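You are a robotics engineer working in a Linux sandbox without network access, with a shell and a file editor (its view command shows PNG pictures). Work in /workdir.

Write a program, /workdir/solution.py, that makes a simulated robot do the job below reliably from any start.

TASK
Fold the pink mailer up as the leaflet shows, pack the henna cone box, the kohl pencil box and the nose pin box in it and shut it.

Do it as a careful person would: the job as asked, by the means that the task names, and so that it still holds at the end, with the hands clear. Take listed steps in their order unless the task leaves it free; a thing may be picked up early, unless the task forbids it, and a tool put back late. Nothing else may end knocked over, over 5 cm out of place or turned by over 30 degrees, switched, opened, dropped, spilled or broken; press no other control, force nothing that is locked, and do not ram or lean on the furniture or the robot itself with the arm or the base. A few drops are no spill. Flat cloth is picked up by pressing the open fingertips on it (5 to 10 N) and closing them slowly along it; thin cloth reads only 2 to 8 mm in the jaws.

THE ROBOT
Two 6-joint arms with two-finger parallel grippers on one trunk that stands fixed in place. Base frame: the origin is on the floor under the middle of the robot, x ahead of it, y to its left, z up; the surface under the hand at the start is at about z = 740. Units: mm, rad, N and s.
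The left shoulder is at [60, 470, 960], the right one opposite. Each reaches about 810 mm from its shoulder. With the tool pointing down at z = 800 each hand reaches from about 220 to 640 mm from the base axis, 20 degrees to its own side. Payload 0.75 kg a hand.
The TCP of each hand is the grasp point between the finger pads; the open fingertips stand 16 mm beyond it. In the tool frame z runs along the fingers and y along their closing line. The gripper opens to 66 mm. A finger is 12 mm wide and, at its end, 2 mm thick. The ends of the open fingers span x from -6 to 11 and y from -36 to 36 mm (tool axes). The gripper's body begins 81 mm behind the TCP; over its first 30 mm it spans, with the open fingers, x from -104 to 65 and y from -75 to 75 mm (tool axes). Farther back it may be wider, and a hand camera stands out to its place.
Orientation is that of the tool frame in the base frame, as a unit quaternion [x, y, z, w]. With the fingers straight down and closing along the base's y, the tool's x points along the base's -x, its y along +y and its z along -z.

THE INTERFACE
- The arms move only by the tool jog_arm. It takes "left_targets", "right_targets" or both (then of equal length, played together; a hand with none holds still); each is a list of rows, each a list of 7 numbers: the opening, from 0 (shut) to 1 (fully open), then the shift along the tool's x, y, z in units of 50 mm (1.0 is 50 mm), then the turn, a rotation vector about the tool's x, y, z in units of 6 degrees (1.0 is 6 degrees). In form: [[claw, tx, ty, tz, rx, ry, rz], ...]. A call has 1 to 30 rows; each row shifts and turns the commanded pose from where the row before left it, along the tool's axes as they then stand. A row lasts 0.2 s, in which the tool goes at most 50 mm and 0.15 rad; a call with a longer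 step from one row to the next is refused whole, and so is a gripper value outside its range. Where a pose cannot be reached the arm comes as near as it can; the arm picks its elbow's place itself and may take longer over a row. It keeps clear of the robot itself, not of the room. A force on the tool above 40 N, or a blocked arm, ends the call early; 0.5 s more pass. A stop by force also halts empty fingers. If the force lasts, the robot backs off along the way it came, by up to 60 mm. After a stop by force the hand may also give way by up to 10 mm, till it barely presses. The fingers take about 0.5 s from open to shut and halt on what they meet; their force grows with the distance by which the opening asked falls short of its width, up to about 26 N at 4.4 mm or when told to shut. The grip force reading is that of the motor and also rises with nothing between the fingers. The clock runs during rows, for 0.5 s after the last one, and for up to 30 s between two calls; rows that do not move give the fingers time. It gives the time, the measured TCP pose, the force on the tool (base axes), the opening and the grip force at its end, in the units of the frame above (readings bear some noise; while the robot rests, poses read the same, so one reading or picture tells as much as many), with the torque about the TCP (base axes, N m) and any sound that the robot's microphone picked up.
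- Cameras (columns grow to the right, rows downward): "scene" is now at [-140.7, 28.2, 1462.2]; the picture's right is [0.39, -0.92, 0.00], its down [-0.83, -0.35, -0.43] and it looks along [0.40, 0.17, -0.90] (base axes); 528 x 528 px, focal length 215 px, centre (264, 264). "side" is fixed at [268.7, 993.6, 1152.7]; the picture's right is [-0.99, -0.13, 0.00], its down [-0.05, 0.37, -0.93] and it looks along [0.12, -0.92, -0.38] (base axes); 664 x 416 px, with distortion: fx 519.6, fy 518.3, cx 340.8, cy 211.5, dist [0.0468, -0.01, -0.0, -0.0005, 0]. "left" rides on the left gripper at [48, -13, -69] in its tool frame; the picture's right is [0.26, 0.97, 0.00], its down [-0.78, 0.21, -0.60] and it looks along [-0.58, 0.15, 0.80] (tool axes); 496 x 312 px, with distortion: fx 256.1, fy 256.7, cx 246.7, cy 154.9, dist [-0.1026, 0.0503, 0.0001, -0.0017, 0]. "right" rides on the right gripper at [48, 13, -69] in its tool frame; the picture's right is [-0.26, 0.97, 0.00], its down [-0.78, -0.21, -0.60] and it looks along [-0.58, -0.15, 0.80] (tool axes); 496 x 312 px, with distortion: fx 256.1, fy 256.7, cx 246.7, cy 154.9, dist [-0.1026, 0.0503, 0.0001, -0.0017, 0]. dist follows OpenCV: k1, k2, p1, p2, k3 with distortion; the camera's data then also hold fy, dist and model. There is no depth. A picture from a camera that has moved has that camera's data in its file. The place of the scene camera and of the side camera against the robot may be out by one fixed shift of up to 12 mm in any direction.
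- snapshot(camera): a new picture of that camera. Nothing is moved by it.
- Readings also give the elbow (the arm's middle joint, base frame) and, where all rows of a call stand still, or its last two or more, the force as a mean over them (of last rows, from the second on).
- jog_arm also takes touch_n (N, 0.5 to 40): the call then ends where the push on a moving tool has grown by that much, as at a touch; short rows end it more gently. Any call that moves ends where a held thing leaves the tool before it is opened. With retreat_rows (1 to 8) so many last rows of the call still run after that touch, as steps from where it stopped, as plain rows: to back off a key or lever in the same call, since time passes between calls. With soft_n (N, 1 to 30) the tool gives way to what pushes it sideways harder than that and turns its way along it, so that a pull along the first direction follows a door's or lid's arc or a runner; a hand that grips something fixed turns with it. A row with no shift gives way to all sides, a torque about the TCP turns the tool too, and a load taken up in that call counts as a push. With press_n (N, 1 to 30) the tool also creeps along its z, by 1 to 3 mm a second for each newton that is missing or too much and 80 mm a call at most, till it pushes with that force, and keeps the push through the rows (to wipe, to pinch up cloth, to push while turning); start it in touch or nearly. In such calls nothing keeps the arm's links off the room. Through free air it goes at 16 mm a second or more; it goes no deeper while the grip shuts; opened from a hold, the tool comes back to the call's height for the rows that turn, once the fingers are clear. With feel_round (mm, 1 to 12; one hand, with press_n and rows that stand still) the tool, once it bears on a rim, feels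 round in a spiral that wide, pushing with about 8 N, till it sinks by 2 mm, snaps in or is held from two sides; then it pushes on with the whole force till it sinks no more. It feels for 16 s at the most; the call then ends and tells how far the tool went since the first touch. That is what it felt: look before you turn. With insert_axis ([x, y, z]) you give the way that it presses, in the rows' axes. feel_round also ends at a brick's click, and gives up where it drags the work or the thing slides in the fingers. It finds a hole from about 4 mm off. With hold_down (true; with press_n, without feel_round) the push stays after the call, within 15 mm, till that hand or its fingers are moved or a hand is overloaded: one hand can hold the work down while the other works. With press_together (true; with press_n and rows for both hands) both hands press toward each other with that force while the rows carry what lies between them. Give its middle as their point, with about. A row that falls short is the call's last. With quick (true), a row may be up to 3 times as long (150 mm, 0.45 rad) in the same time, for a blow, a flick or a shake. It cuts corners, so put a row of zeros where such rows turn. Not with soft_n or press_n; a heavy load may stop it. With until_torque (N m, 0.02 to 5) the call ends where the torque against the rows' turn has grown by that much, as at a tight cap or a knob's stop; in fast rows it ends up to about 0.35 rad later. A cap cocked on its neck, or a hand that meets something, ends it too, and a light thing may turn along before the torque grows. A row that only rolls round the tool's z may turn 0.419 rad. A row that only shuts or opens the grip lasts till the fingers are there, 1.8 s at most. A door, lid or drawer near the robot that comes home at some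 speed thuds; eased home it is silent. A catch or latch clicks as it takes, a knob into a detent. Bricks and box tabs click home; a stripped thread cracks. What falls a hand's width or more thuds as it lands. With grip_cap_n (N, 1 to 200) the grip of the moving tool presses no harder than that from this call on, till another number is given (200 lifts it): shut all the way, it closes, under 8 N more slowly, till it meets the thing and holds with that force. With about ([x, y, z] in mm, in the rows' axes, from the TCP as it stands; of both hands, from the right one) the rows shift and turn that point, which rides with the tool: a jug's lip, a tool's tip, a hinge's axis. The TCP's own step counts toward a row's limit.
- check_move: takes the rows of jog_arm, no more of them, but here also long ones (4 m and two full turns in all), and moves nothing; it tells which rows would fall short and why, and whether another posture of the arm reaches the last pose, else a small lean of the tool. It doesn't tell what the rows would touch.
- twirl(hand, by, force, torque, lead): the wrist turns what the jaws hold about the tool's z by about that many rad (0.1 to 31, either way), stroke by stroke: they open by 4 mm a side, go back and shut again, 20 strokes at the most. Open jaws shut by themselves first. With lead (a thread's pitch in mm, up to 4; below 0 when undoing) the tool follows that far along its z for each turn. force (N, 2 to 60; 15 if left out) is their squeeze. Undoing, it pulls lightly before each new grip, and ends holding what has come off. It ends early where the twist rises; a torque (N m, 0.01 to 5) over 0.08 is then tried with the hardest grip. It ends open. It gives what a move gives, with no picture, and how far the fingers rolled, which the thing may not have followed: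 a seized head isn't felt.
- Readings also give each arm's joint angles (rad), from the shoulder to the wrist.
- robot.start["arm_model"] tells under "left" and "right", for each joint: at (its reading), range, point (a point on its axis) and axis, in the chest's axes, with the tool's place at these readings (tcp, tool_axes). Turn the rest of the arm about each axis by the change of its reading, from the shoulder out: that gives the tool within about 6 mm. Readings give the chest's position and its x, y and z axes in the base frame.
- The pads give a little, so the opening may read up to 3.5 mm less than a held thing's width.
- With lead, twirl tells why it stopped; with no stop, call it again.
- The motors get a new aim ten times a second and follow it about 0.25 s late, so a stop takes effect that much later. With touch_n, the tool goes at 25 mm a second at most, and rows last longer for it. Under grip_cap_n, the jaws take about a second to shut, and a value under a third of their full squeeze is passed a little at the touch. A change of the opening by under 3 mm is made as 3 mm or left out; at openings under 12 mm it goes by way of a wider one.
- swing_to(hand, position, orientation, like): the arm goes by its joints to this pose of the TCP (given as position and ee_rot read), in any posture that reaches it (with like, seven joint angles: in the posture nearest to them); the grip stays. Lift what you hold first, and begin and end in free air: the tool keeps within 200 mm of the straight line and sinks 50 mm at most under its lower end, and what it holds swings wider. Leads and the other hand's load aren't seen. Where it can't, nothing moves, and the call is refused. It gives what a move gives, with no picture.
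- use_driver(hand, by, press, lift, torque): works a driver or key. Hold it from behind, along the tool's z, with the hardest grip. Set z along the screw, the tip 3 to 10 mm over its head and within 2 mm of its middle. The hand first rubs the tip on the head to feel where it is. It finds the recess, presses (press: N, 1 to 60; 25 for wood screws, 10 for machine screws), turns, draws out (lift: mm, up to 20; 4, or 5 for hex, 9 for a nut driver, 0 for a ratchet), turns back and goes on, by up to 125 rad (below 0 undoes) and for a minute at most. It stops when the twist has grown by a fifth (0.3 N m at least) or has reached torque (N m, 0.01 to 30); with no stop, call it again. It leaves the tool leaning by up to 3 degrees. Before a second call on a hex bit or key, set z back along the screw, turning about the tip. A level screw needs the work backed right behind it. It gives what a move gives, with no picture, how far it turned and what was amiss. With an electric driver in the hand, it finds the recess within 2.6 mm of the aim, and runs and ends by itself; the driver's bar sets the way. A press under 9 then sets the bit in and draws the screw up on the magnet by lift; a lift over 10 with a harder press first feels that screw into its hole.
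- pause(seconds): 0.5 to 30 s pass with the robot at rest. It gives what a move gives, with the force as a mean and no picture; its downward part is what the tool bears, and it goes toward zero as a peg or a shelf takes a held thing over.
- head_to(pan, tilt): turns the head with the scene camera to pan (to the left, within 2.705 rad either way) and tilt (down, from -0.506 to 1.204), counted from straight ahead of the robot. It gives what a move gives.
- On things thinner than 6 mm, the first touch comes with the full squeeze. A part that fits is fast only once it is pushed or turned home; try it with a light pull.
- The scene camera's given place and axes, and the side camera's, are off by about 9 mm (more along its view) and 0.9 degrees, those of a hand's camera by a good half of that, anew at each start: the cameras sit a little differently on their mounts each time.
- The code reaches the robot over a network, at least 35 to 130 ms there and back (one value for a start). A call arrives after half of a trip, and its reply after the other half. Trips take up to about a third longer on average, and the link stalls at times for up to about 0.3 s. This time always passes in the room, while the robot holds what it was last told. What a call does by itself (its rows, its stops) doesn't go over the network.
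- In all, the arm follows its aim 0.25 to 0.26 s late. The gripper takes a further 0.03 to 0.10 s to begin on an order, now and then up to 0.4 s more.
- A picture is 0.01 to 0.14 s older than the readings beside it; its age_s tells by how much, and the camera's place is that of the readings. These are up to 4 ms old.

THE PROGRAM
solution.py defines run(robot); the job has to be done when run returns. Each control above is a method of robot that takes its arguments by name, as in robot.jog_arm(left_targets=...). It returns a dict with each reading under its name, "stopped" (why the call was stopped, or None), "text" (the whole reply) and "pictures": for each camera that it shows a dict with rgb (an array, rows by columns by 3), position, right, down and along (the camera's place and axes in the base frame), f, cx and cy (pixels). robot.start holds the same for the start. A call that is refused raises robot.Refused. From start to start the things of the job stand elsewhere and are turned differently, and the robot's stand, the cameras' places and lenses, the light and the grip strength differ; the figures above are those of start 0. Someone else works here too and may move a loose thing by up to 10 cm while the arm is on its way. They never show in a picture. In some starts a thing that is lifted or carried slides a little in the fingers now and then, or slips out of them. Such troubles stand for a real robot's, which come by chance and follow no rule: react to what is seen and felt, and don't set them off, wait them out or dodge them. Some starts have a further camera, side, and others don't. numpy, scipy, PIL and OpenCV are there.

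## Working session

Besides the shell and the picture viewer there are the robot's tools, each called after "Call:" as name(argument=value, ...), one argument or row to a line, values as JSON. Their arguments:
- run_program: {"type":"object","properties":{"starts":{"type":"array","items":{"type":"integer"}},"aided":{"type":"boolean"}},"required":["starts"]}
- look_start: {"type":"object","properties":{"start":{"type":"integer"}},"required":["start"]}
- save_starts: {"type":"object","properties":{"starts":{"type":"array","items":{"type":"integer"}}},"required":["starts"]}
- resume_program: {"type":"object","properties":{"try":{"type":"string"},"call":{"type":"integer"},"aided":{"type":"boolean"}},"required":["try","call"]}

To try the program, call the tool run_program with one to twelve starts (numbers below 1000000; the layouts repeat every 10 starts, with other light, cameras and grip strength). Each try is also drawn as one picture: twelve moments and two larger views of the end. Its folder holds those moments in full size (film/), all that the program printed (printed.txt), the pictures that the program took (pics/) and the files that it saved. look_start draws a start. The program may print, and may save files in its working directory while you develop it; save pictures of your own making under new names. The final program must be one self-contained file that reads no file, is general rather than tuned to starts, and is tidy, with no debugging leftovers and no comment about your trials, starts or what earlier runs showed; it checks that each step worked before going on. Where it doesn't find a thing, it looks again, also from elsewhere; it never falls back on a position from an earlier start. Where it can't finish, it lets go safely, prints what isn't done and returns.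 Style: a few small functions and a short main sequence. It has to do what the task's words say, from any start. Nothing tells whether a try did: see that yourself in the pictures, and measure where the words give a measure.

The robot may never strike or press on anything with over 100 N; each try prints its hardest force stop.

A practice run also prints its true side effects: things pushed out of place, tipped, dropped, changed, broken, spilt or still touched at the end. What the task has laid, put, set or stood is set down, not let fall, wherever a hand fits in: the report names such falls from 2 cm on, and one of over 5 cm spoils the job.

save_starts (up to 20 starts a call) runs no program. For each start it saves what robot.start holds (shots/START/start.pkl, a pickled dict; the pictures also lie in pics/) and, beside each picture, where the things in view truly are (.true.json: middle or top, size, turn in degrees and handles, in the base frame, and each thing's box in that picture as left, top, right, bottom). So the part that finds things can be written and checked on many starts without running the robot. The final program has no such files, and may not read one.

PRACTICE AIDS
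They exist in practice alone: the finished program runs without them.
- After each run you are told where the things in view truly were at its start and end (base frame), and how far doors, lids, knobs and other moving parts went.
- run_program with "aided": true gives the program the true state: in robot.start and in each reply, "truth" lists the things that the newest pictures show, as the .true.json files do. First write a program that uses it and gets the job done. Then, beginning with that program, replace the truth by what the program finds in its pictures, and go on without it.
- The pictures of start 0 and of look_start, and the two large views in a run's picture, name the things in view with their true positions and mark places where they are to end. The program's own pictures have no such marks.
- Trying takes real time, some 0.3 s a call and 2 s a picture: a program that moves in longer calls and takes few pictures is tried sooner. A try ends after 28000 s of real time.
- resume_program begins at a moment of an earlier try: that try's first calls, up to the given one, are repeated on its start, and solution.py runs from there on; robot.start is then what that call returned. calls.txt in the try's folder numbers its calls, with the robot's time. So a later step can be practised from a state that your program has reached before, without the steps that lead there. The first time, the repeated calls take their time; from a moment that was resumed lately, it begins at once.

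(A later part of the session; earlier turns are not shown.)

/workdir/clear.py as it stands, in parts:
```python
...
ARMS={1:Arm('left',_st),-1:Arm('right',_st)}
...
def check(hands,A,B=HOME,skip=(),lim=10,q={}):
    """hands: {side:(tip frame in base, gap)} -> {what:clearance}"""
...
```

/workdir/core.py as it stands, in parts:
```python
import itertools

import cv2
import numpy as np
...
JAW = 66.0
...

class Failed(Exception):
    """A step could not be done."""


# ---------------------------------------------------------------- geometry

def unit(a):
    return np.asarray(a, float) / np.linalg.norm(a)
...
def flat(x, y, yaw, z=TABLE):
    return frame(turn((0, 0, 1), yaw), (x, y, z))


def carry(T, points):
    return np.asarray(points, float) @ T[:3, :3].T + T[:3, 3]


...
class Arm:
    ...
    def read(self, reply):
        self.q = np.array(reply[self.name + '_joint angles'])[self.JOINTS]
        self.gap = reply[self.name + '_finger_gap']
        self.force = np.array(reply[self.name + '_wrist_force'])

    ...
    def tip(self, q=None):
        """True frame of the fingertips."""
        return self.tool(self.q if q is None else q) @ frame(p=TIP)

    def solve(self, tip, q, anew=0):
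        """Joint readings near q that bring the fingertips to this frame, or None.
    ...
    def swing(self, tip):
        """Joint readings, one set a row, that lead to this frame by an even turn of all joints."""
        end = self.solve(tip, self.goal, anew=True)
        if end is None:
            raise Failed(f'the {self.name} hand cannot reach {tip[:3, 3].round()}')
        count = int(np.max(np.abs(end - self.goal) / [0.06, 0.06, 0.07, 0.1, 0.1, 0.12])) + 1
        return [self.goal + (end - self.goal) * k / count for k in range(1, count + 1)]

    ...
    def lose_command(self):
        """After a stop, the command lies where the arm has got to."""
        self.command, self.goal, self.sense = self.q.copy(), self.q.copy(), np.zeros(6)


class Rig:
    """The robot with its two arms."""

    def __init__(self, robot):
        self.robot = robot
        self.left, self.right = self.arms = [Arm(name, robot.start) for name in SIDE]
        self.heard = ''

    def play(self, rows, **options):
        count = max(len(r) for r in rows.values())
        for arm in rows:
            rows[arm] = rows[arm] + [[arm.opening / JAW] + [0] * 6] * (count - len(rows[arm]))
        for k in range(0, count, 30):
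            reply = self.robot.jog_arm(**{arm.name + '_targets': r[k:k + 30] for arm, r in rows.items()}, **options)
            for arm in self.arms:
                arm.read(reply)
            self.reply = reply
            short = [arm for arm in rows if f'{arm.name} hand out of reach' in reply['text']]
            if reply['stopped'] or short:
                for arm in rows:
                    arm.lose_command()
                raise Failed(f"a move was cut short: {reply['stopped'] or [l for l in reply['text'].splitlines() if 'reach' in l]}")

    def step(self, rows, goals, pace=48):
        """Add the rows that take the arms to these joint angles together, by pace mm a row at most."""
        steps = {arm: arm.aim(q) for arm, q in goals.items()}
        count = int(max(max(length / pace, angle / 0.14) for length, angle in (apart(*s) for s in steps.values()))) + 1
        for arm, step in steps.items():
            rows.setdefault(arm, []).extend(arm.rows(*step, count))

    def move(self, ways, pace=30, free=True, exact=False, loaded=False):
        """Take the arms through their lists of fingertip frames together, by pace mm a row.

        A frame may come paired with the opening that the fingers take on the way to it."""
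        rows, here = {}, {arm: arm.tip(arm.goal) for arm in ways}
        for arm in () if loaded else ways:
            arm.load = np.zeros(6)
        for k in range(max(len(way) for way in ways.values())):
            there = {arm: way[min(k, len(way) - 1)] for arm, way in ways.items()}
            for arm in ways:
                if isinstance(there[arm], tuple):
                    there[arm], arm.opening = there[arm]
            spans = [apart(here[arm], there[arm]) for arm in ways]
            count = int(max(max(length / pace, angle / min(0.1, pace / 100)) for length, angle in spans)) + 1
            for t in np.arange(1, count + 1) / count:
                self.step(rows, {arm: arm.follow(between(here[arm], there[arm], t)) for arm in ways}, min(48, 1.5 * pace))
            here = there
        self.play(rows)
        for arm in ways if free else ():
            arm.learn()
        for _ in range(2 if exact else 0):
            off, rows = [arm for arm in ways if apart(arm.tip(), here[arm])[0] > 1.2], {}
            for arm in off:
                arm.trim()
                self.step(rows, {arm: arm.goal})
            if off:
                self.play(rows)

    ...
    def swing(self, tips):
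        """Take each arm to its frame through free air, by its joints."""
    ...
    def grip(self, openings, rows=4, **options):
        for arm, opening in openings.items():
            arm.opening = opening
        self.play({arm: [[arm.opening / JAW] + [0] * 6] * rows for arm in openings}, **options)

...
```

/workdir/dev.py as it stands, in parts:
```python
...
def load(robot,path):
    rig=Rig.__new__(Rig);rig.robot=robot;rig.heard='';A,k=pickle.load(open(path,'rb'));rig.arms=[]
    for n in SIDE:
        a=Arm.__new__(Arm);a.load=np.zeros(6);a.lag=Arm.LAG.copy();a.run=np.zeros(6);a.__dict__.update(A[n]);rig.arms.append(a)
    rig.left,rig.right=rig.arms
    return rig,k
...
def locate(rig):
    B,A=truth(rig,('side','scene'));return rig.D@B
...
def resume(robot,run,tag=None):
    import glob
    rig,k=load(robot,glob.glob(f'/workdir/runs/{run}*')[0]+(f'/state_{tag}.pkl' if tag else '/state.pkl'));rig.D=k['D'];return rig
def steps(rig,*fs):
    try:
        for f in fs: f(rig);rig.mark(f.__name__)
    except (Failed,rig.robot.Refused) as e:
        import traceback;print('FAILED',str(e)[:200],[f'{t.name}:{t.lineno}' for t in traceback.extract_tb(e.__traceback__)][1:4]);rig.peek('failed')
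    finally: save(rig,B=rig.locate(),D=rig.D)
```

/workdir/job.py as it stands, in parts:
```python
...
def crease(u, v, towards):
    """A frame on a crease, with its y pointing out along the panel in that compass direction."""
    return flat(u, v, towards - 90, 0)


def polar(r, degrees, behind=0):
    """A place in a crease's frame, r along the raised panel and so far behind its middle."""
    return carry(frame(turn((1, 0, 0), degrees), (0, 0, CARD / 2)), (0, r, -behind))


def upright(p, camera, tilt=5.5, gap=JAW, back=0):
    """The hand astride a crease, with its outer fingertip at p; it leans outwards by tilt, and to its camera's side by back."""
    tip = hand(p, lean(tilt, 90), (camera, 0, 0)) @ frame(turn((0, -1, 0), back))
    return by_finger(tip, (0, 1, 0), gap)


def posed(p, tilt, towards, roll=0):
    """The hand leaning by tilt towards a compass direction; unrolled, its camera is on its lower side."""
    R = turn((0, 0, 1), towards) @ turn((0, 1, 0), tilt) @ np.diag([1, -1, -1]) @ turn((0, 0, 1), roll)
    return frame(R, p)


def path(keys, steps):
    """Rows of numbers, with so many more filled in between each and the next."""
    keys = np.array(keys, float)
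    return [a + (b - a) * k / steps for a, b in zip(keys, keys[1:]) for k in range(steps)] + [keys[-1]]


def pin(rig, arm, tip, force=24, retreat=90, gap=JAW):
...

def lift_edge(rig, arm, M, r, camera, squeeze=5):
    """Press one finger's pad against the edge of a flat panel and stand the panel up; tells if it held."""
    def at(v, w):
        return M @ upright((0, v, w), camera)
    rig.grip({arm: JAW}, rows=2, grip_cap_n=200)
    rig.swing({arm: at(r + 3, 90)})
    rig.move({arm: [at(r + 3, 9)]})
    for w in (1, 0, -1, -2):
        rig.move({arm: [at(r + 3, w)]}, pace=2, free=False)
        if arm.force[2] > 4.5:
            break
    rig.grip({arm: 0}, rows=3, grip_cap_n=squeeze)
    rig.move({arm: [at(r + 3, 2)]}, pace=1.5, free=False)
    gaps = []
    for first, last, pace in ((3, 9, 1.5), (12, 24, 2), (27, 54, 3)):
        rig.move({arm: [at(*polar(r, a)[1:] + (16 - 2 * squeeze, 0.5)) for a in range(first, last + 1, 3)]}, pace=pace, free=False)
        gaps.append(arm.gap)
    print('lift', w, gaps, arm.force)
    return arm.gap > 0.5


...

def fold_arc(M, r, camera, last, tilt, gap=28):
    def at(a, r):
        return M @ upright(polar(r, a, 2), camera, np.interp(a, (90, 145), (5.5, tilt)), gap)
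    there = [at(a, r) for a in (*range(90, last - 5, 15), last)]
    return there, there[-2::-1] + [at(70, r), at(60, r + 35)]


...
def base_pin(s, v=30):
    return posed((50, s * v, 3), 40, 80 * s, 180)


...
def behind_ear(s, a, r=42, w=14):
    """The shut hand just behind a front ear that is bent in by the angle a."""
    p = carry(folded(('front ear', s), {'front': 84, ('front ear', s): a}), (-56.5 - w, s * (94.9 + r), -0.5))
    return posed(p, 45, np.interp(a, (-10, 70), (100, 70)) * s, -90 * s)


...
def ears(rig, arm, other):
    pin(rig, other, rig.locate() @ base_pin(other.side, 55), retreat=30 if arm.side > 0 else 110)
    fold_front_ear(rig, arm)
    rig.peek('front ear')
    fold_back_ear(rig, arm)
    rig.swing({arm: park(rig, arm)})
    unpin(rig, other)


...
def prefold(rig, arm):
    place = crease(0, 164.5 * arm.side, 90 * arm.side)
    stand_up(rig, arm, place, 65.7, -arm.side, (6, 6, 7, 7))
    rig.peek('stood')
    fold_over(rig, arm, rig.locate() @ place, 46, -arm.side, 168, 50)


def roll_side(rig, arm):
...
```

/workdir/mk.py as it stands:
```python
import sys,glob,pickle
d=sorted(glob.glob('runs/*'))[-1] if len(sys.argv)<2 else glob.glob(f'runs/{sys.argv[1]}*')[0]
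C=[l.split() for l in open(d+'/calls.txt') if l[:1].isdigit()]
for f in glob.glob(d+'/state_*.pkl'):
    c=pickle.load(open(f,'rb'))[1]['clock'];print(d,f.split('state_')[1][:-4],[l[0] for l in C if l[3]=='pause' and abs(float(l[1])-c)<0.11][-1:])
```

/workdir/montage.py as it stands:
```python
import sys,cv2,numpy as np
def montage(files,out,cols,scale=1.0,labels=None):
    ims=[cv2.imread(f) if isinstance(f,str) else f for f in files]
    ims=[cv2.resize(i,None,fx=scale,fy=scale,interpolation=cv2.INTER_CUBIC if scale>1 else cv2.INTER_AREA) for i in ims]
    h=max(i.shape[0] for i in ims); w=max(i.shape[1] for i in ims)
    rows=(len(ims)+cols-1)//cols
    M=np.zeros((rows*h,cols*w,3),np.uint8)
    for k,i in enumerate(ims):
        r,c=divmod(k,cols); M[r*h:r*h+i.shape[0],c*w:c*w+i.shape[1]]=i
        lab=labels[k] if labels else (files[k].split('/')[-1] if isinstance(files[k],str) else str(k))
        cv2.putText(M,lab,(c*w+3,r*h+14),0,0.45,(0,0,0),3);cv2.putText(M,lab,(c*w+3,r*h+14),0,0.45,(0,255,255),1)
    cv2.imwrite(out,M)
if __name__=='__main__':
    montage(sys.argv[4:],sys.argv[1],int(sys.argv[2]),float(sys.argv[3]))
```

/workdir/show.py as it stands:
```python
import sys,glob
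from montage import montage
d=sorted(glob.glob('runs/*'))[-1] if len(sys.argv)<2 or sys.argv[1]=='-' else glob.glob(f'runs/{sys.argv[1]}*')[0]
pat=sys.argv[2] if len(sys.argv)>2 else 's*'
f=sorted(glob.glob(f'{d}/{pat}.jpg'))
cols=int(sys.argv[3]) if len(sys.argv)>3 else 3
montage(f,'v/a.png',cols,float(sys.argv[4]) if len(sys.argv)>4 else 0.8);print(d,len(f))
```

View /workdir/v/a.png

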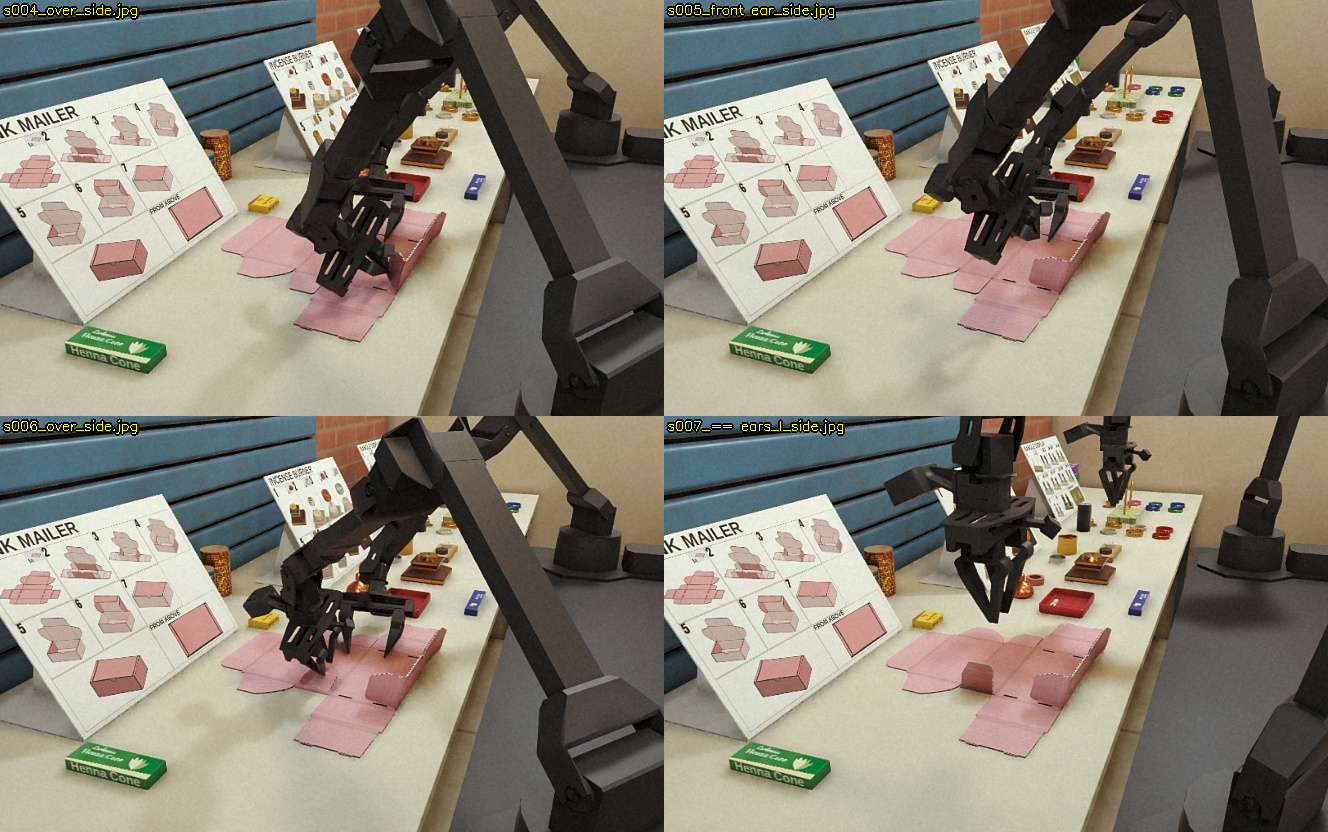

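```bash
cd /workdir && python show.py - 's01[2-4]*' 3 0.8 && sed -n 222,250p runs/040*/calls.txt | cut -c1-170 && python - <<'E'
from dev import *
import glob
d=glob.glob('runs/040*')[0]
rig,k=load(None,d+'/state_ears_r.pkl');B=k['B'];a=rig.right
L=[l for l in pickle.load(open(d+'/log.pkl','rb')) if l[0]=='right']
for i,(n,cmd,q,goal,sense,F,M,J) in enumerate(L[:40]):
    p=lambda q:carry(np.linalg.inv(B)@a.tip(q),(0,0,0))
    print(i,p(goal),p(q)-p(goal),F)
E
```

```text
runs/040_start16 3
222 381.1 s jog_arm
223 382.3 s jog_arm
224 383.7 s jog_arm
225 384.5 s jog_arm
226 390.4 s jog_arm
227 394.0 s jog_arm
228 397.4 s jog_arm
229 399.9 s jog_arm
230 403.8 s jog_arm
231 404.9 s jog_arm
232 405.0 s snapshot
233 405.1 s snapshot
234 406.9 s jog_arm
235 408.3 s jog_arm
236 409.9 s jog_arm
237 410.6 s jog_arm
238 415.2 s pause
239 415.2 s snapshot
240 415.3 s snapshot
241 419.3 s jog_arm
242 423.2 s jog_arm
243 426.4 s jog_arm
244 427.8 s jog_arm
245 427.8 s snapshot
246 427.9 s snapshot
247 429.0 s pause
248 429.0 s snapshot
249 429.1 s snapshot
250 429.8 s jog_arm
0 [ 42.2 -76.4 113. ] [-1.4 -0.4 -0.1] [ 0.3 -0.2 -2.9]
1 [  41.4 -104.8   33. ] [-0.1 -2.   0.9] [0.8 0.1 1.3]
2 [  41.4 -104.8   13. ] [ 1.8 -1.6  1. ] [-3.5 -3.2  2.9]
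3 [  41.4 -104.8   13. ] [1.2 1.3 0.2] [-4.2 -2.8  1.5]
4 [  41.4 -104.8   13. ] [-0.3  0.3 -1.2] [ 3.7  3.8 -2.9]
5 [  27.4 -118.1  -24. ] [14.9 13.9 29.7] [ 4.1  4.5 24.8]
6 [  41.4 -104.8   17. ] [1.  1.5 0.4] [-0.5 -0.1 -1.7]
7 [  41.4 -104.8  113. ] [1.3 1.6 0.6] [-0.5 -0.1 -2.6]
8 [ -51.7 -389.8  240. ] [0.5 1.7 0.9] [4.3 2.5 1. ]
9 [ -51.7 -389.8  240. ] [-1.1 -1.7  0.4] [4.1 1.2 0.7]
10 [ -93.1 -129.7  112.7] [ 2.9 -1.3 -0.4] [0.7 0.1 1.5]
11 [ -85.1 -129.8   12.7] [ 1.6  0.2 -0.6] [-2.3 -2.4  1.9]
12 [ -19.4 -110.5   19.6] [ 1.  -0.1 -1.7] [-4.4 -4.3  2.4]
13 [-18.  -88.8  19.7] [ 2.3 -0.1 -1.7] [-1.7 -2.9  2.4]
14 [-25.3 -72.1  18.9] [0.7 0.1 0.2] [-2.4 -4.4  2.2]
15 [-30.  -66.6  18.5] [-0.5 -0.   0.4] [ 2.3 -0.4  0.7]
16 [ -28.8 -126.1  108.7] [ 0.2  0.3 -0.4] [ 4.1  2.6 -2. ]
17 [ -28.8 -126.1  108.7] [-1.7 -0.5 -0.3] [ 3.7  2.5 -2.7]
18 [  82.6 -122.4   93.2] [-1.5  1.1 -2.2] [-6.9 -4.9 -0.1]
19 [  82.6 -122.4   12.2] [-1.6  2.7 -0.9] [1.1 0.5 0.8]
20 [  82.6 -122.4    4.2] [-2.   2.2 -1.4] [0.1 0.4 1.5]
21 [  82.6 -122.4    3.2] [-2.   2.2 -0.4] [2.7 0.8 7.4]
22 [  82.6 -122.4    3.2] [-1.  -1.3 -2.1] [-3.1 -3.5 11.7]
23 [  82.6 -122.4    5.2] [-0.1 -6.6 -4. ] [ 3.8 -0.2 -2.2]
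24 [  82.7 -124.8   13.4] [ 2.8 -7.6 -4.7] [ 0.4 -4.  -2.8]
25 [  82.6 -120.8   26.6] [ 2.8 -7.4 -2.6] [-4.3 -9.1  0. ]
26 [  82.9 -103.6   47.9] [ 2.8 -1.   3.2] [-5.9 -7.7  5.5]
27 [ 83.2 -87.5  40.9] [ 0.3 -0.6 -2.6] [-7.  -7.2 -0.1]
28 [ 86.3 -73.7  43. ] [ 0.7  1.3 -0.4] [ 8.2  8.8 -2.3]
29 [ 86.2 -55.7  35.4] [-0.4 -0.2 -0.3] [ 8.9  7.  -1.9]
30 [ 86.1 -47.7  25.6] [-0.4 -3.  -3.6] [-2.4 -0.1  1.2]
31 [ 86.1 -47.7  25.6] [-0.2 -1.5 -5.5] [0.5 1.2 1. ]
32 [  86.7 -121.2   96.8] [ 2.4 -0.7 -1.2] [-0.1 -1.  -3.3]
33 [ -51.7 -389.8  240. ] [ 0.5  0.2 -0.8] [4.  2.1 1.1]
34 [ -51.7 -389.8  240. ] [-0.  -0.8 -1.7] [2.5 2.1 0.3]
35 [ 95.5 -94.2 104.5] [ 0.2 -0.  -2.3] [-7.5 -8.7 -0.1]
36 [ 95.5 -94.2  34.5] [-0.2  1.6 -1.5] [1.4 1.7 1.2]
37 [ 95.5 -94.2  34.5] [ 1.   0.5 -2.4] [ 7.   8.3 -1.8]
38 [ 95.5 -94.2  34.5] [-1.4 -1.3 -3.3] [ 8.7  8.5 -1.4]
39 [ 95.5 -94.2  34.5] [-2.2 -1.6 -2.2] [-2.  -2.  -2.3]
```

View /workdir/v/a.png

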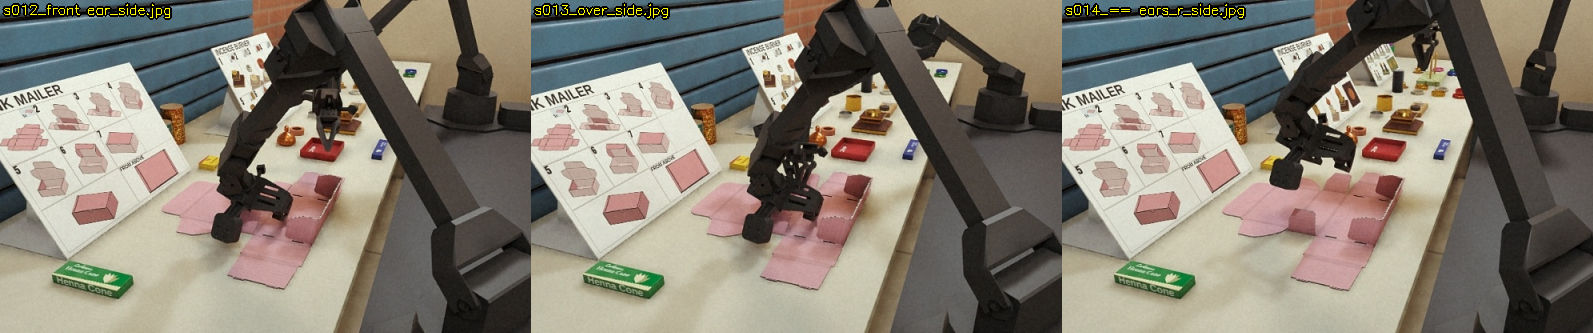

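```bash
cd /workdir && cat > t8.py <<'E'
from clear import *
B=flat(370,15,0)
for s in (1,-1):   # s = pin hand
  n='LR'[s<0];m='RL'[s<0]
  A={'front':80,**{(w+' ear',t):88 for w in ('front','back') for t in (1,-1)}}
  o=-s
  works=[(B@behind_ear(o,a),0) for a in (-35,140)]+[(B@crease(84,94.9*o,90*o)@upright((0,56,0),-o),66)]+[(T,28) for T in fold_arc(B@crease(84,94.9*o,90*o),40,-o,154,20)[0][-1:]]
  res=[]
  for u,v,t,az,roll in itertools.product((30,50),(20,45),(15,25,35),(60,90,120),(0,180,90,-90)):
    P=B@posed((u,s*v,3),t,az*s,roll)
    c=check({s:(P,66)},A,B,(n+'tip+/base',n+'tip-/base',n+'tip+/back',n+'tip-/back','fin+/base','fin-/base','fin+/back','fin-/back'),40,{})
    w=min(c.values(),default=40)
    if w<12: continue
    h=min(check({s:(P,66),o:W_},A,B,('',),99,{}).get('hands',99) for W_ in works)
    res.append((round(min(w,h+15)),round(h),(u,v,t,az,roll),min(c,key=c.get) if c else '',ARMS[s].solve(P,ARMS[s].zero,anew=1).round(1).tolist()))
  res.sort(key=lambda r:-r[0])
  for r in res[:8]: print(s,r)
E
time python t8.py
```

```text
1 (15, 6, (50, 45, 25, 60, 180), 'Lfin+/Lbe', [0.7, 0.9, 1.3, 0.5, 1.0, 1.4])
1 (13, -2, (30, 20, 25, 60, 180), 'Lfin+/Lfe', [0.7, 0.9, 1.2, 0.5, 1.0, 1.5])
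1 (12, -3, (30, 20, 25, 90, 180), 'Lrail/Lfe', [0.8, 0.8, 1.5, 0.5, 0.6, 1.9])
1 (10, -5, (50, 45, 15, 60, 0), 'Lcam/Lbe', [0.8, 0.9, 1.2, 0.3, 1.0, -1.5])
1 (10, -5, (50, 45, 25, 60, 0), 'Lcam/Lbe', [0.7, 0.9, 1.2, 0.5, 1.0, -1.7])
1 (9, -6, (50, 45, 15, 60, 180), 'Lfin+/Lbe', [0.7, 0.9, 1.2, 0.3, 1.0, 1.6])
1 (8, -7, (30, 20, 15, 60, 180), 'Lfin+/Lfe', [0.8, 0.9, 1.2, 0.3, 1.0, 1.7])
1 (8, -7, (50, 20, 25, 90, 180), 'Lrail/Lfe', [0.8, 0.8, 1.4, 0.5, 0.7, 1.9])
-1 (15, 6, (50, 45, 25, 60, 180), 'Rfin-/Rbe', [0.7, 1.0, 1.1, 0.5, 1.0, 1.5])
-1 (13, -2, (30, 20, 25, 60, 180), 'Rfin-/Rfe', [0.8, 1.0, 1.1, 0.5, 1.0, 1.6])
-1 (12, -3, (30, 20, 25, 90, 180), 'Rrail/Rfe', [0.8, 0.8, 1.4, 0.5, 0.7, 2.0])
-1 (10, -5, (50, 45, 15, 60, 0), 'Rcam/Rbe', [0.8, 1.0, 1.0, 0.3, 1.1, -1.4])
-1 (10, -5, (50, 45, 25, 60, 0), 'Rcam/Rbe', [0.7, 1.0, 1.1, 0.5, 1.0, -1.6])
-1 (9, -6, (50, 45, 15, 60, 180), 'Rfin-/Rbe', [0.8, 1.0, 1.1, 0.3, 1.1, 1.7])
-1 (8, -7, (30, 20, 15, 60, 180), 'Rfin-/Rfe', [0.8, 1.0, 1.0, 0.3, 1.1, 1.8])
-1 (8, -7, (50, 20, 25, 90, 180), 'Rrail/Rfe', [0.8, 0.9, 1.3, 0.5, 0.7, 2.0])
real	0m12.385s
user	0m12.345s
sys	0m0.079s
```

```bash
cd /workdir && python - <<'E'
s=open('core.py').read()
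a=s.index("    def play(self, rows, **options):");b=s.index("    def step(self, rows, goals")
s=s[:a]+'''    def play(self, rows, **options):
        count = max(len(r) for r in rows.values())
        for arm in rows:
            rows[arm] = rows[arm] + [[arm.opening / JAW] + [0] * 6] * (count - len(rows[arm]))
        for k in range(0, count, 30):
            reply = self.robot.jog_arm(**{arm.name + '_targets': r[k:k + 30] for arm, r in rows.items()}, **options)
            for arm in self.arms:
                arm.read(reply)
            self.reply = reply
            short = [arm for arm in rows if f'{arm.name} hand out of reach' in reply['text']]
            if reply['stopped'] or short:
                self.recover(rows, bool(reply['stopped']))
                if 'held thing left' in (reply['stopped'] or ''):
                    raise Slipped(k + int(re.search(r'row (\\d+)', reply['stopped'] + ' row 30')[1]))
                raise Failed(f"a move was cut short: {reply['stopped'] or [l for l in reply['text'].splitlines() if 'reach' in l]}")

    def recover(self, moving, stopped):
        """A stop leaves both commands where the arms are; a hand that was at rest takes up its own again."""
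        rows = {}
        for arm in self.arms:
            goal = arm.goal
            if arm in moving or stopped:
                arm.lose_command()
            if arm not in moving and stopped:
                self.step(rows, {arm: goal}, pace=6)
        if rows:
            self.play(rows)

'''+s[b:]
s=s.replace('''class Failed(Exception):
    """A step could not be done."""
''','''class Failed(Exception):
    """A step could not be done."""


class Slipped(Failed):
    """What was held left the fingers, in this row of the move."""
''').replace("import itertools\n","import itertools\nimport re\n")
s=s.replace('''        rows, here = {}, {arm: arm.tip(arm.goal) for arm in ways}
''','''        rows, ends, here = {}, [], {arm: arm.tip(arm.goal) for arm in ways}
''').replace('''            here = there
        self.play(rows)
''','''            here = there
            ends.append(len(rows[arm]))
        try:
            self.play(rows)
        except Slipped as slip:
            print('slip', slip)
            if self.carrying:
                raise
            done = min(int(np.searchsorted(ends, slip.args[0])), len(ends) - 1)
            return self.move({arm: way[min(done, len(way) - 1):] for arm, way in ways.items()}, pace, False, exact, loaded)
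''').replace('''    """The robot with its two arms."""
''','''    """The robot with its two arms."""
    carrying = False
''')
open('core.py','w').write(s)
s=open('job.py').read()
a=s.index("def lift_edge(");b=s.index("def fold_arc(")
s=s[:a]+'''def lift_edge(rig, arm, M, r, camera, squeeze, last):
    """Press one finger's pad against the edge of a lying panel and raise it; tells if it is still there."""
    def at(v, w):
        return M @ upright((0, v, w), camera)
    rig.grip({arm: JAW}, rows=2, grip_cap_n=200)
    rig.swing({arm: at(r + 3, 75)})
    rig.move({arm: [at(r + 3, 9)]})
    for w in (1, 0, -1, -2):
        rig.move({arm: [at(r + 3, w)]}, pace=2, free=False)
        if arm.force[2] > 4.5:
            break
    rig.grip({arm: 0}, rows=3, grip_cap_n=squeeze)
    rig.move({arm: [at(r + 3, 2)]}, pace=1.5, free=False)
    gaps = [arm.gap]
    for a in range(9, last + 1, 9):
        rig.move({arm: [at(*polar(r, a + k)[1:] + (16 - 2 * squeeze, 0.5)) for k in (-6, -3, 0)]}, pace=1.5 + a / 30, free=False)
        gaps.append(arm.gap)
        if arm.gap < 6:
            break
    rig.grip({arm: 0}, rows=3)
    print('lift', w, gaps, arm.gap, arm.force)
    return arm.gap > 0.5


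def stand_up(rig, arm, place, r, camera, squeezes=(5, 5, 6, 7)):
    """Stand up the flat panel at this crease of the blank, and leave it between the fingers.

    A first, short lift leaves the panel's edge clear of the table, which gives the finger a sure hold."""
    lift_edge(rig, arm, rig.locate() @ place, r, camera, squeezes[0], 27)
    for squeeze in squeezes[1:]:
        M = rig.locate() @ place
        if lift_edge(rig, arm, M, r, camera, squeeze, 54):
            return rig.move({arm: [(M @ upright((0, 2, 0.7 * r), camera, gap=28), 28)]}, pace=6, free=False)
    raise Failed('a panel could not be lifted')


'''+s[b:]
s=s.replace("pin(rig, other, rig.locate() @ base_pin(other.side, 55), retreat=30 if arm.side > 0 else 110)","pin(rig, other, rig.locate() @ posed((50, 45 * other.side, 3), 25, 60 * other.side, 180), retreat=110)")
open('job.py','w').write(s)
E
cat > solution.py <<'E'
import sys; sys.path.insert(0,'/workdir')
from dev import *
from job import *
def run(robot):
    rig=resume(robot,'040','ears_l');L,R=rig.arms
    def ears_r(rig): ears(rig,R,L)
    def pre_l(rig): prefold(rig,L)
    def roll_l(rig): roll_side(rig,L)
    steps(rig,ears_r,raise_back,bend_lid_back,pre_l,roll_l)
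E
```

```text
(no output)
```

Call:
resume_program(
  try="040_start16",
  call=189,
  aided=true,
)

```text
start 16: the program ran to its end; ended at 614 s after 169 calls; force stops 0; side effects: eid box right back ear is still touched; picture: runs/041_start16/film.png
truly, at the start (base frame, mm): pink mailer middle [330.0, 42.0, 741.0], turned -94.0 degrees; henna cone box middle [614.0, 385.0, 749.0], turned -178.0 degrees; pink mailer inside top [334.0, 42.0, 743.0], turned -94.0 degrees; kohl pencil box middle [559.0, -178.0, 748.0], turned -93.0 degrees; nose pin box middle [668.0, -114.0, 749.0], turned 90.0 degrees; pink mailer left outer wall middle [339.0, 172.0, 741.0], turned to -0.0 degrees (shut 90.0, open 0.0); pink mailer left wall top middle [341.0, 207.0, 741.0], turned to 0.0 degrees (shut 90.0, open 0.0); pink mailer left front ear middle [252.0, 168.0, 741.0], turned to -0.0 degrees (shut 90.0, open 0.0); pink mailer left inner wall middle [343.0, 241.0, 741.0], turned to 0.0 degrees (shut 90.0, open 0.0); pink mailer left back ear middle [424.0, 157.0, 741.0], turned to 0.0 degrees (shut 90.0, open 0.0); pink mailer front wall middle [243.0, 48.0, 741.0], turned to -0.0 degrees (shut 90.0, open 0.0); pink mailer right outer wall middle [322.0, -87.0, 741.0], turned to -0.0 degrees (shut 90.0, open 0.0); pink mailer right front ear middle [236.0, -72.0, 741.0], turned to -0.0 degrees (shut 90.0, open 0.0); pink mailer right wall top middle [320.0, -122.0, 741.0], turned to 0.0 degrees (shut 90.0, open 0.0); pink mailer right inner wall middle [317.0, -156.0, 741.0], turned to 0.0 degrees (shut 90.0, open 0.0); pink mailer back wall middle [418.0, 37.0, 741.0], turned to -0.0 degrees (shut 90.0, open 0.0)
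truly, at the end (base frame, mm): pink mailer middle [428.0, 24.0, 743.0], turned -128.0 degrees; henna cone box middle [614.0, 385.0, 749.0], turned -178.0 degrees; pink mailer inside top [431.0, 21.0, 745.0], turned -128.0 degrees; kohl pencil box middle [272.0, -388.0, 748.0], turned 90.0 degrees; nose pin box middle [668.0, -114.0, 749.0], turned 90.0 degrees; pink mailer right back ear middle [387.0, -83.0, 771.0], turned to 55.9 degrees (shut 90.0, open 0.0); pink mailer right outer wall middle [347.0, -78.0, 741.0], turned to 0.9 degrees (shut 90.0, open 0.0); pink mailer left outer wall middle [508.0, 126.0, 745.0], turned to 0.1 degrees (shut 90.0, open 0.0); pink mailer left back ear middle [510.0, 80.0, 774.0], turned to 89.3 degrees (shut 90.0, open 0.0); pink mailer left wall top middle [530.0, 153.0, 746.0], turned to 0.3 degrees (shut 90.0, open 0.0); pink mailer left front ear middle [458.0, 124.0, 779.0], turned to 82.7 degrees (shut 90.0, open 0.0); pink mailer right front ear middle [332.0, -34.0, 776.0], turned to 67.4 degrees (shut 90.0, open 0.0); pink mailer right wall top middle [326.0, -106.0, 741.0], turned to 0.0 degrees (shut 90.0, open 0.0); pink mailer left inner wall middle [551.0, 180.0, 749.0], turned to 4.2 degrees (shut 90.0, open 0.0); pink mailer right inner wall middle [305.0, -133.0, 742.0], turned to -0.0 degrees (shut 90.0, open 0.0); pink mailer right lid wing middle [405.0, -101.0, 859.0], turned to 0.1 degrees (shut 90.0, open 0.0)
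truly, parts that move: pink mailer left outer wall turns from 90 (shut) to 0 (open) degrees: -0 at the start, -3.6 to 1.7 on the way, 0.1 at the end; pink mailer left wall top turns from 90 (shut) to 0 (open) degrees: 0 at the start, -1.7 to 13.7 on the way, 0.3 at the end; pink mailer left front ear turns from 90 (shut) to 0 (open) degrees: -0 at the start, -7.3 to 142.7 on the way, 82.7 at the end; pink mailer left inner wall turns from 90 (shut) to 0 (open) degrees: 0 at the start, 0 to 15.9 on the way, 4.2 at the end; pink mailer left back ear turns from 90 (shut) to 0 (open) degrees: 0 at the start, 0 to 156 on the way, 89.3 at the end; pink mailer front wall turns from 90 (shut) to 0 (open) degrees: -0 at the start, -0 to 86.3 on the way, 78.6 at the end; pink mailer right outer wall turns from 90 (shut) to 0 (open) degrees: -0 at the start, -0 to 1.1 on the way, 0.9 at the end; pink mailer right front ear turns from 90 (shut) to 0 (open) degrees: -0 at the start, -7.3 to 145.4 on the way, 67.4 at the end
pin [ 4.1 -3.3 22.9] [3.1 1.2 3.6]
[1] ear [366.2  14.5  -2.4] Rfe=106 Lfe=83 front=86 F [ 4 -4 21] [-4 -4  2] gap 65 0
[2] ear [366.2  14.5  -2.4] Rfe=130 front=79 Lfe=83 F [ 3 -2 21] [-2 -4  2] gap 65 0
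[3] ear [366.3  14.4  -2.3] Rfe=145 front=78 Lfe=83 F [ 3 -4 22] [1 0 1] gap 65 0
[4] over [366.3  14.6  -2.3] Rfe=145 Lbe=89 front=78 Lfe=83 F [ 3 -4 22] [1 0 1] gap 65 0
[5] front ear [366.1  14.6  -2.4] Lbe=89 Rfe=84 Lfe=83 front=78 F [ 3 -2 21] [ 4  2 -2] gap 65 0
lift -1 [46.6, 40.1, 36.7, 36.7] 35.4 [-5.5 -7.3 -0.2]
lift -2 [39.4, 28.2, 11.2, 6.8, 5.1] 4.1 [-1.1  0.  -7.2]
[6] over [365.6  15.7  -2.7] Rbe=156 Lbe=89 Lfe=83 Rfe=84 F [ 4 -3 25] [-4 -4  3] gap 65 28
[7] == ears_r [363.4  17.5  -2.6] Lbe=89 Lfe=83 front=78 Rbe=91 Rfe=84 F [ 0  1 -3] [4 2 0] gap 66 28
pin [ 1.8 -2.8 18.8] [0.6 3.9 1.9]
[8] handle [363.4  17.7  -2.7] Rbe=94 front=78 Lfe=83 Rfe=84 Lbe=89 F [ 3 -2 21] [-2 -2 -1] gap 66 2
[9] half [359.5  15.5  -4.8] Rbe=90 front=78 Lfe=83 Rfe=84 back=39 Lbe=89 F [-2  1 29] [13  1 -8] gap 65 2
[10] alone [355.1  14.3  -2.4] Rbe=92 Rfe=84 back=38 front=78 Lbe=89 F [ 4 -3  1] [ 6  0 18] gap 66 2
[11] == raise_back [348.3  16.1  -2.1] Rbe=94 Rfe=84 back=67 front=78 Lbe=89 F [ 4 -2  0] [-5 -5 27] gap 66 3
[12] over [429.7  25.8 -39.4] Rbe=54 Ro=1 Rfe=67 Lbe=89 lid=-13 Lfe=83 back=92 F [-8  7  1] [ 1  2 13] gap 0 2
[13] == bend_lid_back [429.6  25.5 -39.5] Rbe=54 Ro=1 Rfe=67 back=92 front=79 lid=-8 flap=-1 Lbe=89 F [ 4 -2  0] [ 0  2 15] gap 0 2
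lift 1 [28.9, 14.6, 5.4] 4.8 [12.3  2.2  0.5]
lift 1 [26.9, 15.6, 9.9, 0.0] 0.0 [ 1.5 -0.8 -1.9]
lift 1 [22.8, 14.6, 5.4] 4.8 [11.4  4.   0.3]
[14] stood [428.   23.6 -38.3] Rbe=56 Ro=1 Rfe=67 Li=4 Lbe=89 Lfe=83 F [ 8 -6 -2] [ 0  0 15] gap 28 2
FAILED the left hand cannot reach [499. 118. 781.] ['pre_l:7', 'prefold:275', 'fold_over:160']
[15] failed [427.9  24.  -38.2] Rbe=56 Ro=1 Lbe=89 Lfe=83 Rfe=67 Li=4 F [-9  4  2] [ 0  0 15] gap 28 2
```

```bash
cd /workdir && python show.py - 's0{08,09,10,11,12}*' 3 0.8; python - <<'E'
import glob
from montage import montage
d=sorted(glob.glob('runs/*'))[-1]
f=[sorted(glob.glob(f'{d}/s{n:03d}*.jpg'))[0] for n in (8,9,11,12)]
montage(f,'v/a.png',2,1)
E
python mk.py
```

```text
runs/041_start16 ears_r ['265']
runs/041_start16 raise_back ['300']
runs/041_start16 bend_lid_back ['313']Traceback (most recent call last):
  File "/workdir/show.py", line 7, in <module>
    montage(f,'v/a.png',cols,float(sys.argv[4]) if len(sys.argv)>4 else 0.8);print(d,len(f))
    ~~~~~~~^^^^^^^^^^^^^^^^^^^^^^^^^^^^^^^^^^^^^^^^^^^^^^^^^^^^^^^^^^^^^^^^^
  File "/workdir/montage.py", line 5, in montage
    h=max(i.shape[0] for i in ims); w=max(i.shape[1] for i in ims)
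ValueError: max() iterable argument is empty
```

View /workdir/v/a.png

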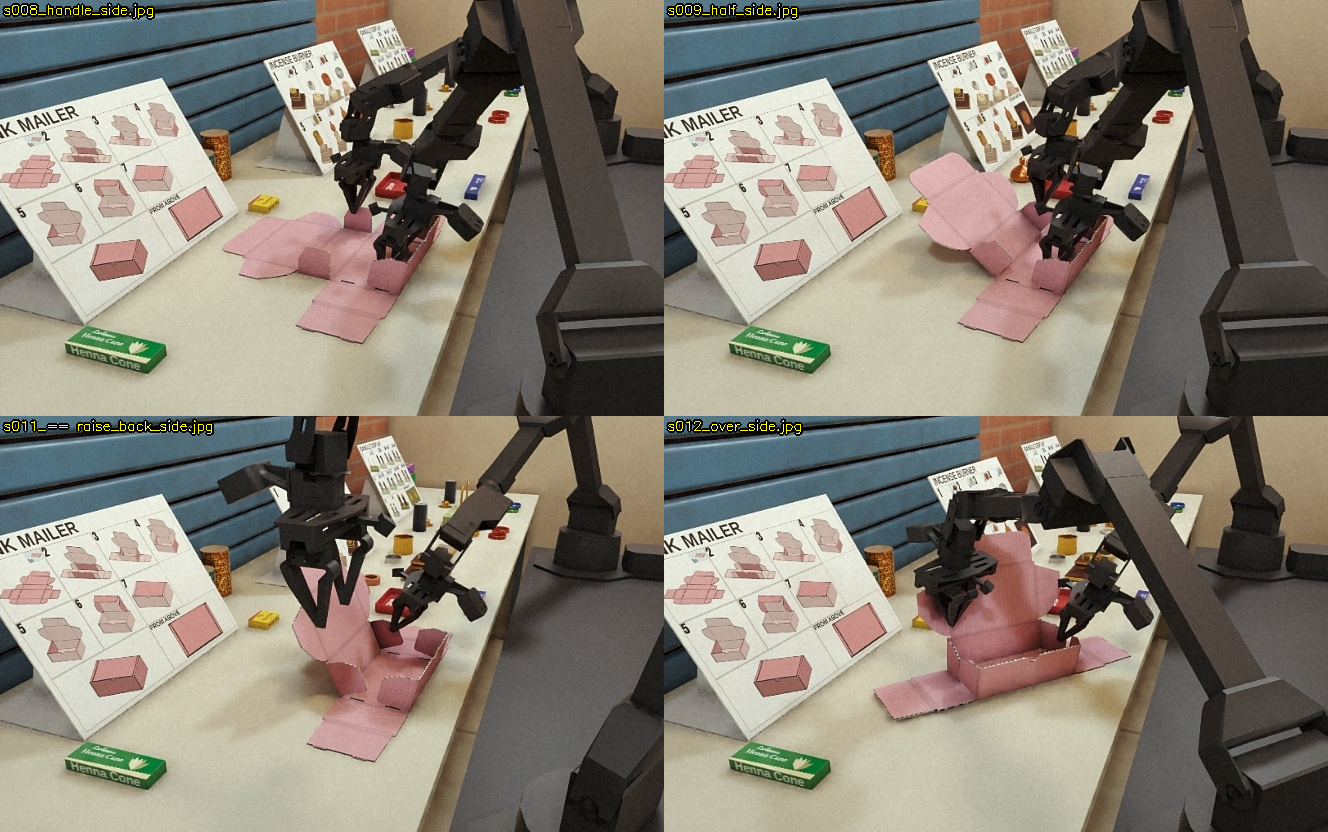

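```bash
cd /workdir && sed -n '/^def .*back/,$p' job_old4.py | head -120; for r in 026 027 028 029 030 031; do echo == $r; cut -c1-150 runs/$r*/printed.txt | head -14; done
```

```text
def on_back(a, v, r=48, off=2):
    """A place so far behind the middle of the back wall, which stands at angle a."""
    return carry(folded('back', {'back': a}), (56.5 + r, v, CARD / 2 - off))


def ramp(p, roll):
    """The open left hand, nearly level, with its lower fingertip at p."""
    return posed(p, 62, 90, roll - 90) @ frame(p=(0, -JAW / 2, 0))


def astride_back(a, v=79, r=47):
    return folded('back', {'back': a - 90}) @ posed((56.5, v, CARD / 2 + r), 60, 90)


def base_pin(B):
    return B @ posed((-12, -45, 3), 15, 180, 180)


def fold_front(rig):
    L, R = rig.arms
    pin(rig, R, rig.locate() @ posed((50, -30, 3), 40, -80, 180), 26)
    for squeeze in (7, 6, 8, 7):
        M = rig.locate() @ crease(-56.5, 20, 180)
        if lift_edge(rig, L, M, 63.1, -1, 54, squeeze):
            break
    else:
        raise Failed('the front wall could not be lifted')
    rig.move({L: [M @ upright((0, 30, 48), -1), M @ upright((0, 16, 43), -1)]}, pace=4, free=False)
    rig.grip({L: JAW}, rows=2, grip_cap_n=200)
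    rig.peek('up')
    fold_over(rig, L, rig.locate() @ crease(-56.5, 20, 180), -1, 85, 146)
    rig.swing({L: park(rig, L)})
    unpin(rig, R, 110)


def press_back(a, off=3):
    return posed(on_back(a, np.interp(a, (110, 140), (-50, -25)), 46, off), np.interp(a, (95, 110, 140, 170), (60, 55, 30, 15)), -48, -30)


def fold_back(rig):
    L, R = rig.arms
    pin(rig, R, base_pin(rig.locate()), retreat=110)
    B = rig.locate()
    M = B @ crease(84, 94.9, 90)
    lift_edge(rig, L, M, 52.8, -1, 27)
    rig.grip({L: JAW}, rows=2, grip_cap_n=200)
    rig.move({L: [M @ upright((0, 70, 50), -1)]})
    rig.peek('ear')
    under = [B @ ramp((104, v, w), 0) for v, w in ((175, 50), (165, 8), (160, 2.5), (130, 2.5), (105, 2.5), (92, 6), (80, 10))]
    rig.jump(L, above(under[0], 130), -1)
    rig.move({L: under[:1]})
    rig.move({L: under[1:2]})
    rig.move({L: under[2:3]}, pace=3, exact=True)
    rig.push(L, under[3:], pace=6, stride=1)
    rig.peek('under')
    rig.push(L, [B @ ramp(on_back(a, 78, 50), a) for a in (20, 30, 40, 50)] + [B @ astride_back(96)])
    rig.peek('up')
    rig.grip({L: 0}, rows=4)
    rig.push(L, [B @ astride_back(96)], settle=1)
    rig.peek('gripped')
    rig.move({L: [B @ astride_back(98, r=43)]}, pace=3, free=False, loaded=True)
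    unpin(rig, R, 30)
    rig.move({R: [B @ frame(p=(-25, -20, 90)) @ np.linalg.inv(B) @ R.pinned, (B @ posed((-40, -220, 110), 35, -95, 180), 0)]})
    rig.peek('unpinned')
    rig.move({L: [B @ astride_back(a, r=44) for a in (107, 114, 120)]}, pace=6, free=False, loaded=True)
    rig.peek('over')
    B0, B = B, rig.locate()
    rig.swing({R: above(B @ frame(p=(30, -170, 0)) @ press_back(100), 70)})
    rig.move({R: [above(B @ frame(p=(30, 0, 0)) @ press_back(110), 20), B @ press_back(115)]})
    rig.move({R: [B @ press_back(132)]}, pace=5, free=False)
    rig.peek('both')
    rig.grip({L: 16}, rows=2)
    rig.move({L: [B0 @ astride_back(120, 190, 60)]}, pace=15, free=False)
    rig.peek('handed')
    B = rig.locate()
    rig.push(R, [B @ press_back(a) for a in (138, 146)], settle=1)
    rig.robot.pause(seconds=4)
    rig.peek('flat')
    rig.move({R: [B @ press_back(a) for a in (140, 125, 110, 95)] + [B @ frame(p=(50, -60, 10)) @ press_back(95)]}, pace=8, free=False)
    rig.move({L: [above(L.tip(L.goal), 130)]})
    rig.jump(L, park(rig, L))
    rig.move({R: [B @ frame(p=(50, -160, 90)) @ press_back(95)]})
    rig.swing({R: park(rig, R)})


def on_ear(wall, s, a, r=42, w=14, off=2):
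    """A place just behind an ear that is bent in by the angle a."""
    k = 1 if wall == 'back' else -1
    return carry(folded((wall + ' ear', s), {wall: 85, (wall + ' ear', s): a}), (k * (56.5 + w), s * (94.9 + r), CARD / 2 - off))
== 026
pin [ 4.7  6.3 21.1] [ 0.1 -0.7  2.3]
[1] pinned [350.7  17.6  -1.3]  F [ 5 -2  0] [ 5  6 21] gap 66 66
Traceback (most recent call last):
  File "solution.py", line 9, in run
    fold_over(rig,L,B@crease(-56.5,55,180),63.1,-1)
    ~~~~~~~~~^^^^^^^^^^^^^^^^^^^^^^^^^^^^^^^^^^^^^^
  File "/workdir/job.py", line 120, in fold_over
    lift_edge(rig, arm, M, r, camera, 54)
    ~~~~~~~~~^^^^^^^^^^^^^^^^^^^^^^^^^^^^
  File "/workdir/job.py", line 107, in lift_edge
== 027
pin [ 1.9  4.5 22. ] [-0.6 -2.1  2.4]
[1] pinned [350.6  16.6  -1.3]  F [ 4 -2  0] [ 2  4 22] gap 66 66
edge 1 39.1
[2] ear [352.4  15.   -2.6] Lbe=24 F [ 4 -4 -1] [ 0 -1 25] gap 66 66
[ 0.4 -0.7  0.3] [ 4.6 -0.9 -2.4]
[3] under [352.6  14.9  -2.7] Lbe=29 back=3 F [-6 11  5] [-1 -1 24] gap 66 66
[4] half [351.   16.   -1.8] Lbe=32 front=1 back=32 F [10  1 -7] [-3 -4 28] gap 66 66
[5] up [351.1  16.   -1.8] Lbe=37 back=93 F [6 8 0] [-2 -4 23] gap 66 66
[6] back [351.3  15.4  -2.2] Lbe=25 back=41 F [ 3 -2 -3] [ 1 -1 23] gap 66 66
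== 028
pin [ 2.5  7.  21.5] [-1.8 -2.   2. ]
[1] pinned [350.4  16.   -1.3]  F [ 4 -4  1] [ 2  7 22] gap 66 66
edge 1 35.0
[2] ear [352.4  14.   -2.7] Lbe=10 F [ 4 -3 -2] [ 0  0 25] gap 66 66
[3] under [353.   13.9  -3.1] Lbe=27 back=4 F [-5 15 10] [-1 -2 24] gap 66 66
[4] up [347.8  17.   -0.1] Lbe=13 Rfe=1 Ro=1 back=83 Rbe=-1 F [ 0 -1  4] [-2 -3 21] gap 66 66
pin [ 3.4  2.1 18.5] [-1.2 -0.5  2.8]
[5] repin [345.4  14.3   0.5] Lbe=15 Rfe=1 back=40 Rbe=-1 F [-2  2  2] [ 3  2 18] gap 66 66
[6] mid [331.7  17.3   5. ] Lbe=10 Ro=2 Lw=-1 Rbe=-2 Rfe=2 back=83 F [-1  5  3] [ 1  1 22] gap 66 66
[7] over [324.9  18.1   7.2] Lbe=-43 Rbe=-2 Rfe=1 Lw=-1 back=134 F [3 5 7] [ 1  2 22] gap 66 66
[8] back [324.6  18.3   7.3] Lbe=-15 Rfe=1 Lw=2 Rbe=-1 F [ 4 -1 -4] [ 2  1 22] gap 66 66
== 029
pin [ 0.5  0.  16.9] [-1.6 -2.3  3. ]
[1] pinned [350.6  16.9  -1.3]  F [ 4 -2  0] [ 0  0 17] gap 66 66
edge 1 35.7
[2] ear [352.1  15.1  -2.3] Lbe=10 F [ 5 -3 -2] [ 0 -1 24] gap 66 66
[3] under [353.3  14.5  -3. ] Lbe=24 back=8 F [ 1 10 -6] [-2 -6 28] gap 66 66
[4] up [352.6  15.   -2.7] Lbe=12 Lw=9 back=76 lid=5 F [ 6 -2 -6] [ 0 -1 21] gap 66 66
[5] gripped [352.1  16.   -2.2] Lbe=12 Lw=1 back=99 F [  3 -10   6] [ 2  2 16] gap 2 66
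[6] unpinned [354.5  15.8  -0.9] Lbe=12 Lw=1 back=96 lid=1 F [-2 -9 27] [ 3  3 -2] gap 2 0
[7] over [368.6  22.8  -0.5] Lw=1 back=135 Lt=1 lid=-3 F [-1 -2 19] [ 3  2 -2] gap 4 0
[8] both [368.8  22.9  -0.5] Lbe=-2 Lw=1 back=137 lid=-5 Rbe=-3 Lt=1 F [-6  0 21] [ 2 -1 -1] gap 4 0
[9] handed [360.7  27.6   1.2] back=135 Lt=1 lid=1 Rbe=-2 Lbe=-1 F [ 2 -1 -3] [ 0 -1  0] gap 16 0
[10] flat [352.6  33.7  -0.2] back=147 Lt=1 lid=1 Lbe=-23 Rbe=-22 F [ 2 -2 -4] [  0 -14  26] gap 16 0
[11] back [329.6  27.2  -3.8] Lt=1 Rbe=-10 Lbe=-8 back=84 F [ 2 -1 -4] [-8 -2  2] gap 16 0
== 030
press [ 4.1 -5.5 15.7]
dragged [-8.1  3.5 15.1] [-6.2 28.3  6.7]
[1] dragged [366.4  17.4  -2. ]  F [ 0 -1 -2] [-1  0 -3] gap 66 44
pin [ 5.6  4.6 21.4] [ 0.5 -1.   2. ]
[2] pinned [365.3  16.2  -1.5]  F [ 4 -2  0] [ 6  5 21] gap 66 66
edge 1 36.0
up 0.0 [-3.2  5.4  1.3]
[3] stood [365.6  16.1  -1.6] front=-1 F [-1  1  0] [ 4  3 19] gap 66 66
[4] over [365.6  16.   -1.6] front=-1 F [-4  5  1] [ 5  3 20] gap 66 66
[5] front [362.7  15.   -1.3]  F [ 0  0 -3] [ 2  2 -1] gap 66 66
== 031
press [ 3.3 -2.7 13.7]
dragged [-7.6  4.1 14.4] [-6.8 27.6  6.6]
[1] dragged [366.4  18.   -2. ]  F [ 0  0 -2] [ 0  0 -3] gap 66 44
pin [ 6.9  5.4 22.7] [0.1 0.6 2.6]
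[2] pinned [366.3  18.1  -2.1]  F [ 3 -1  0] [ 7  5 23] gap 66 66
edge 0 35.7
up 0.0 [-2.6  4.6  1.2]
[3] stood [366.7  18.   -2.3]  F [-1  1 -1] [ 3  2 24] gap 66 66
[4] over [366.8  18.   -2.4]  F [-1  2  1] [ 3  2 24] gap 66 66
[5] front [364.   15.8  -1.9]  F [ 0  0 -2] [ 0  0 -3] gap 66 66
```

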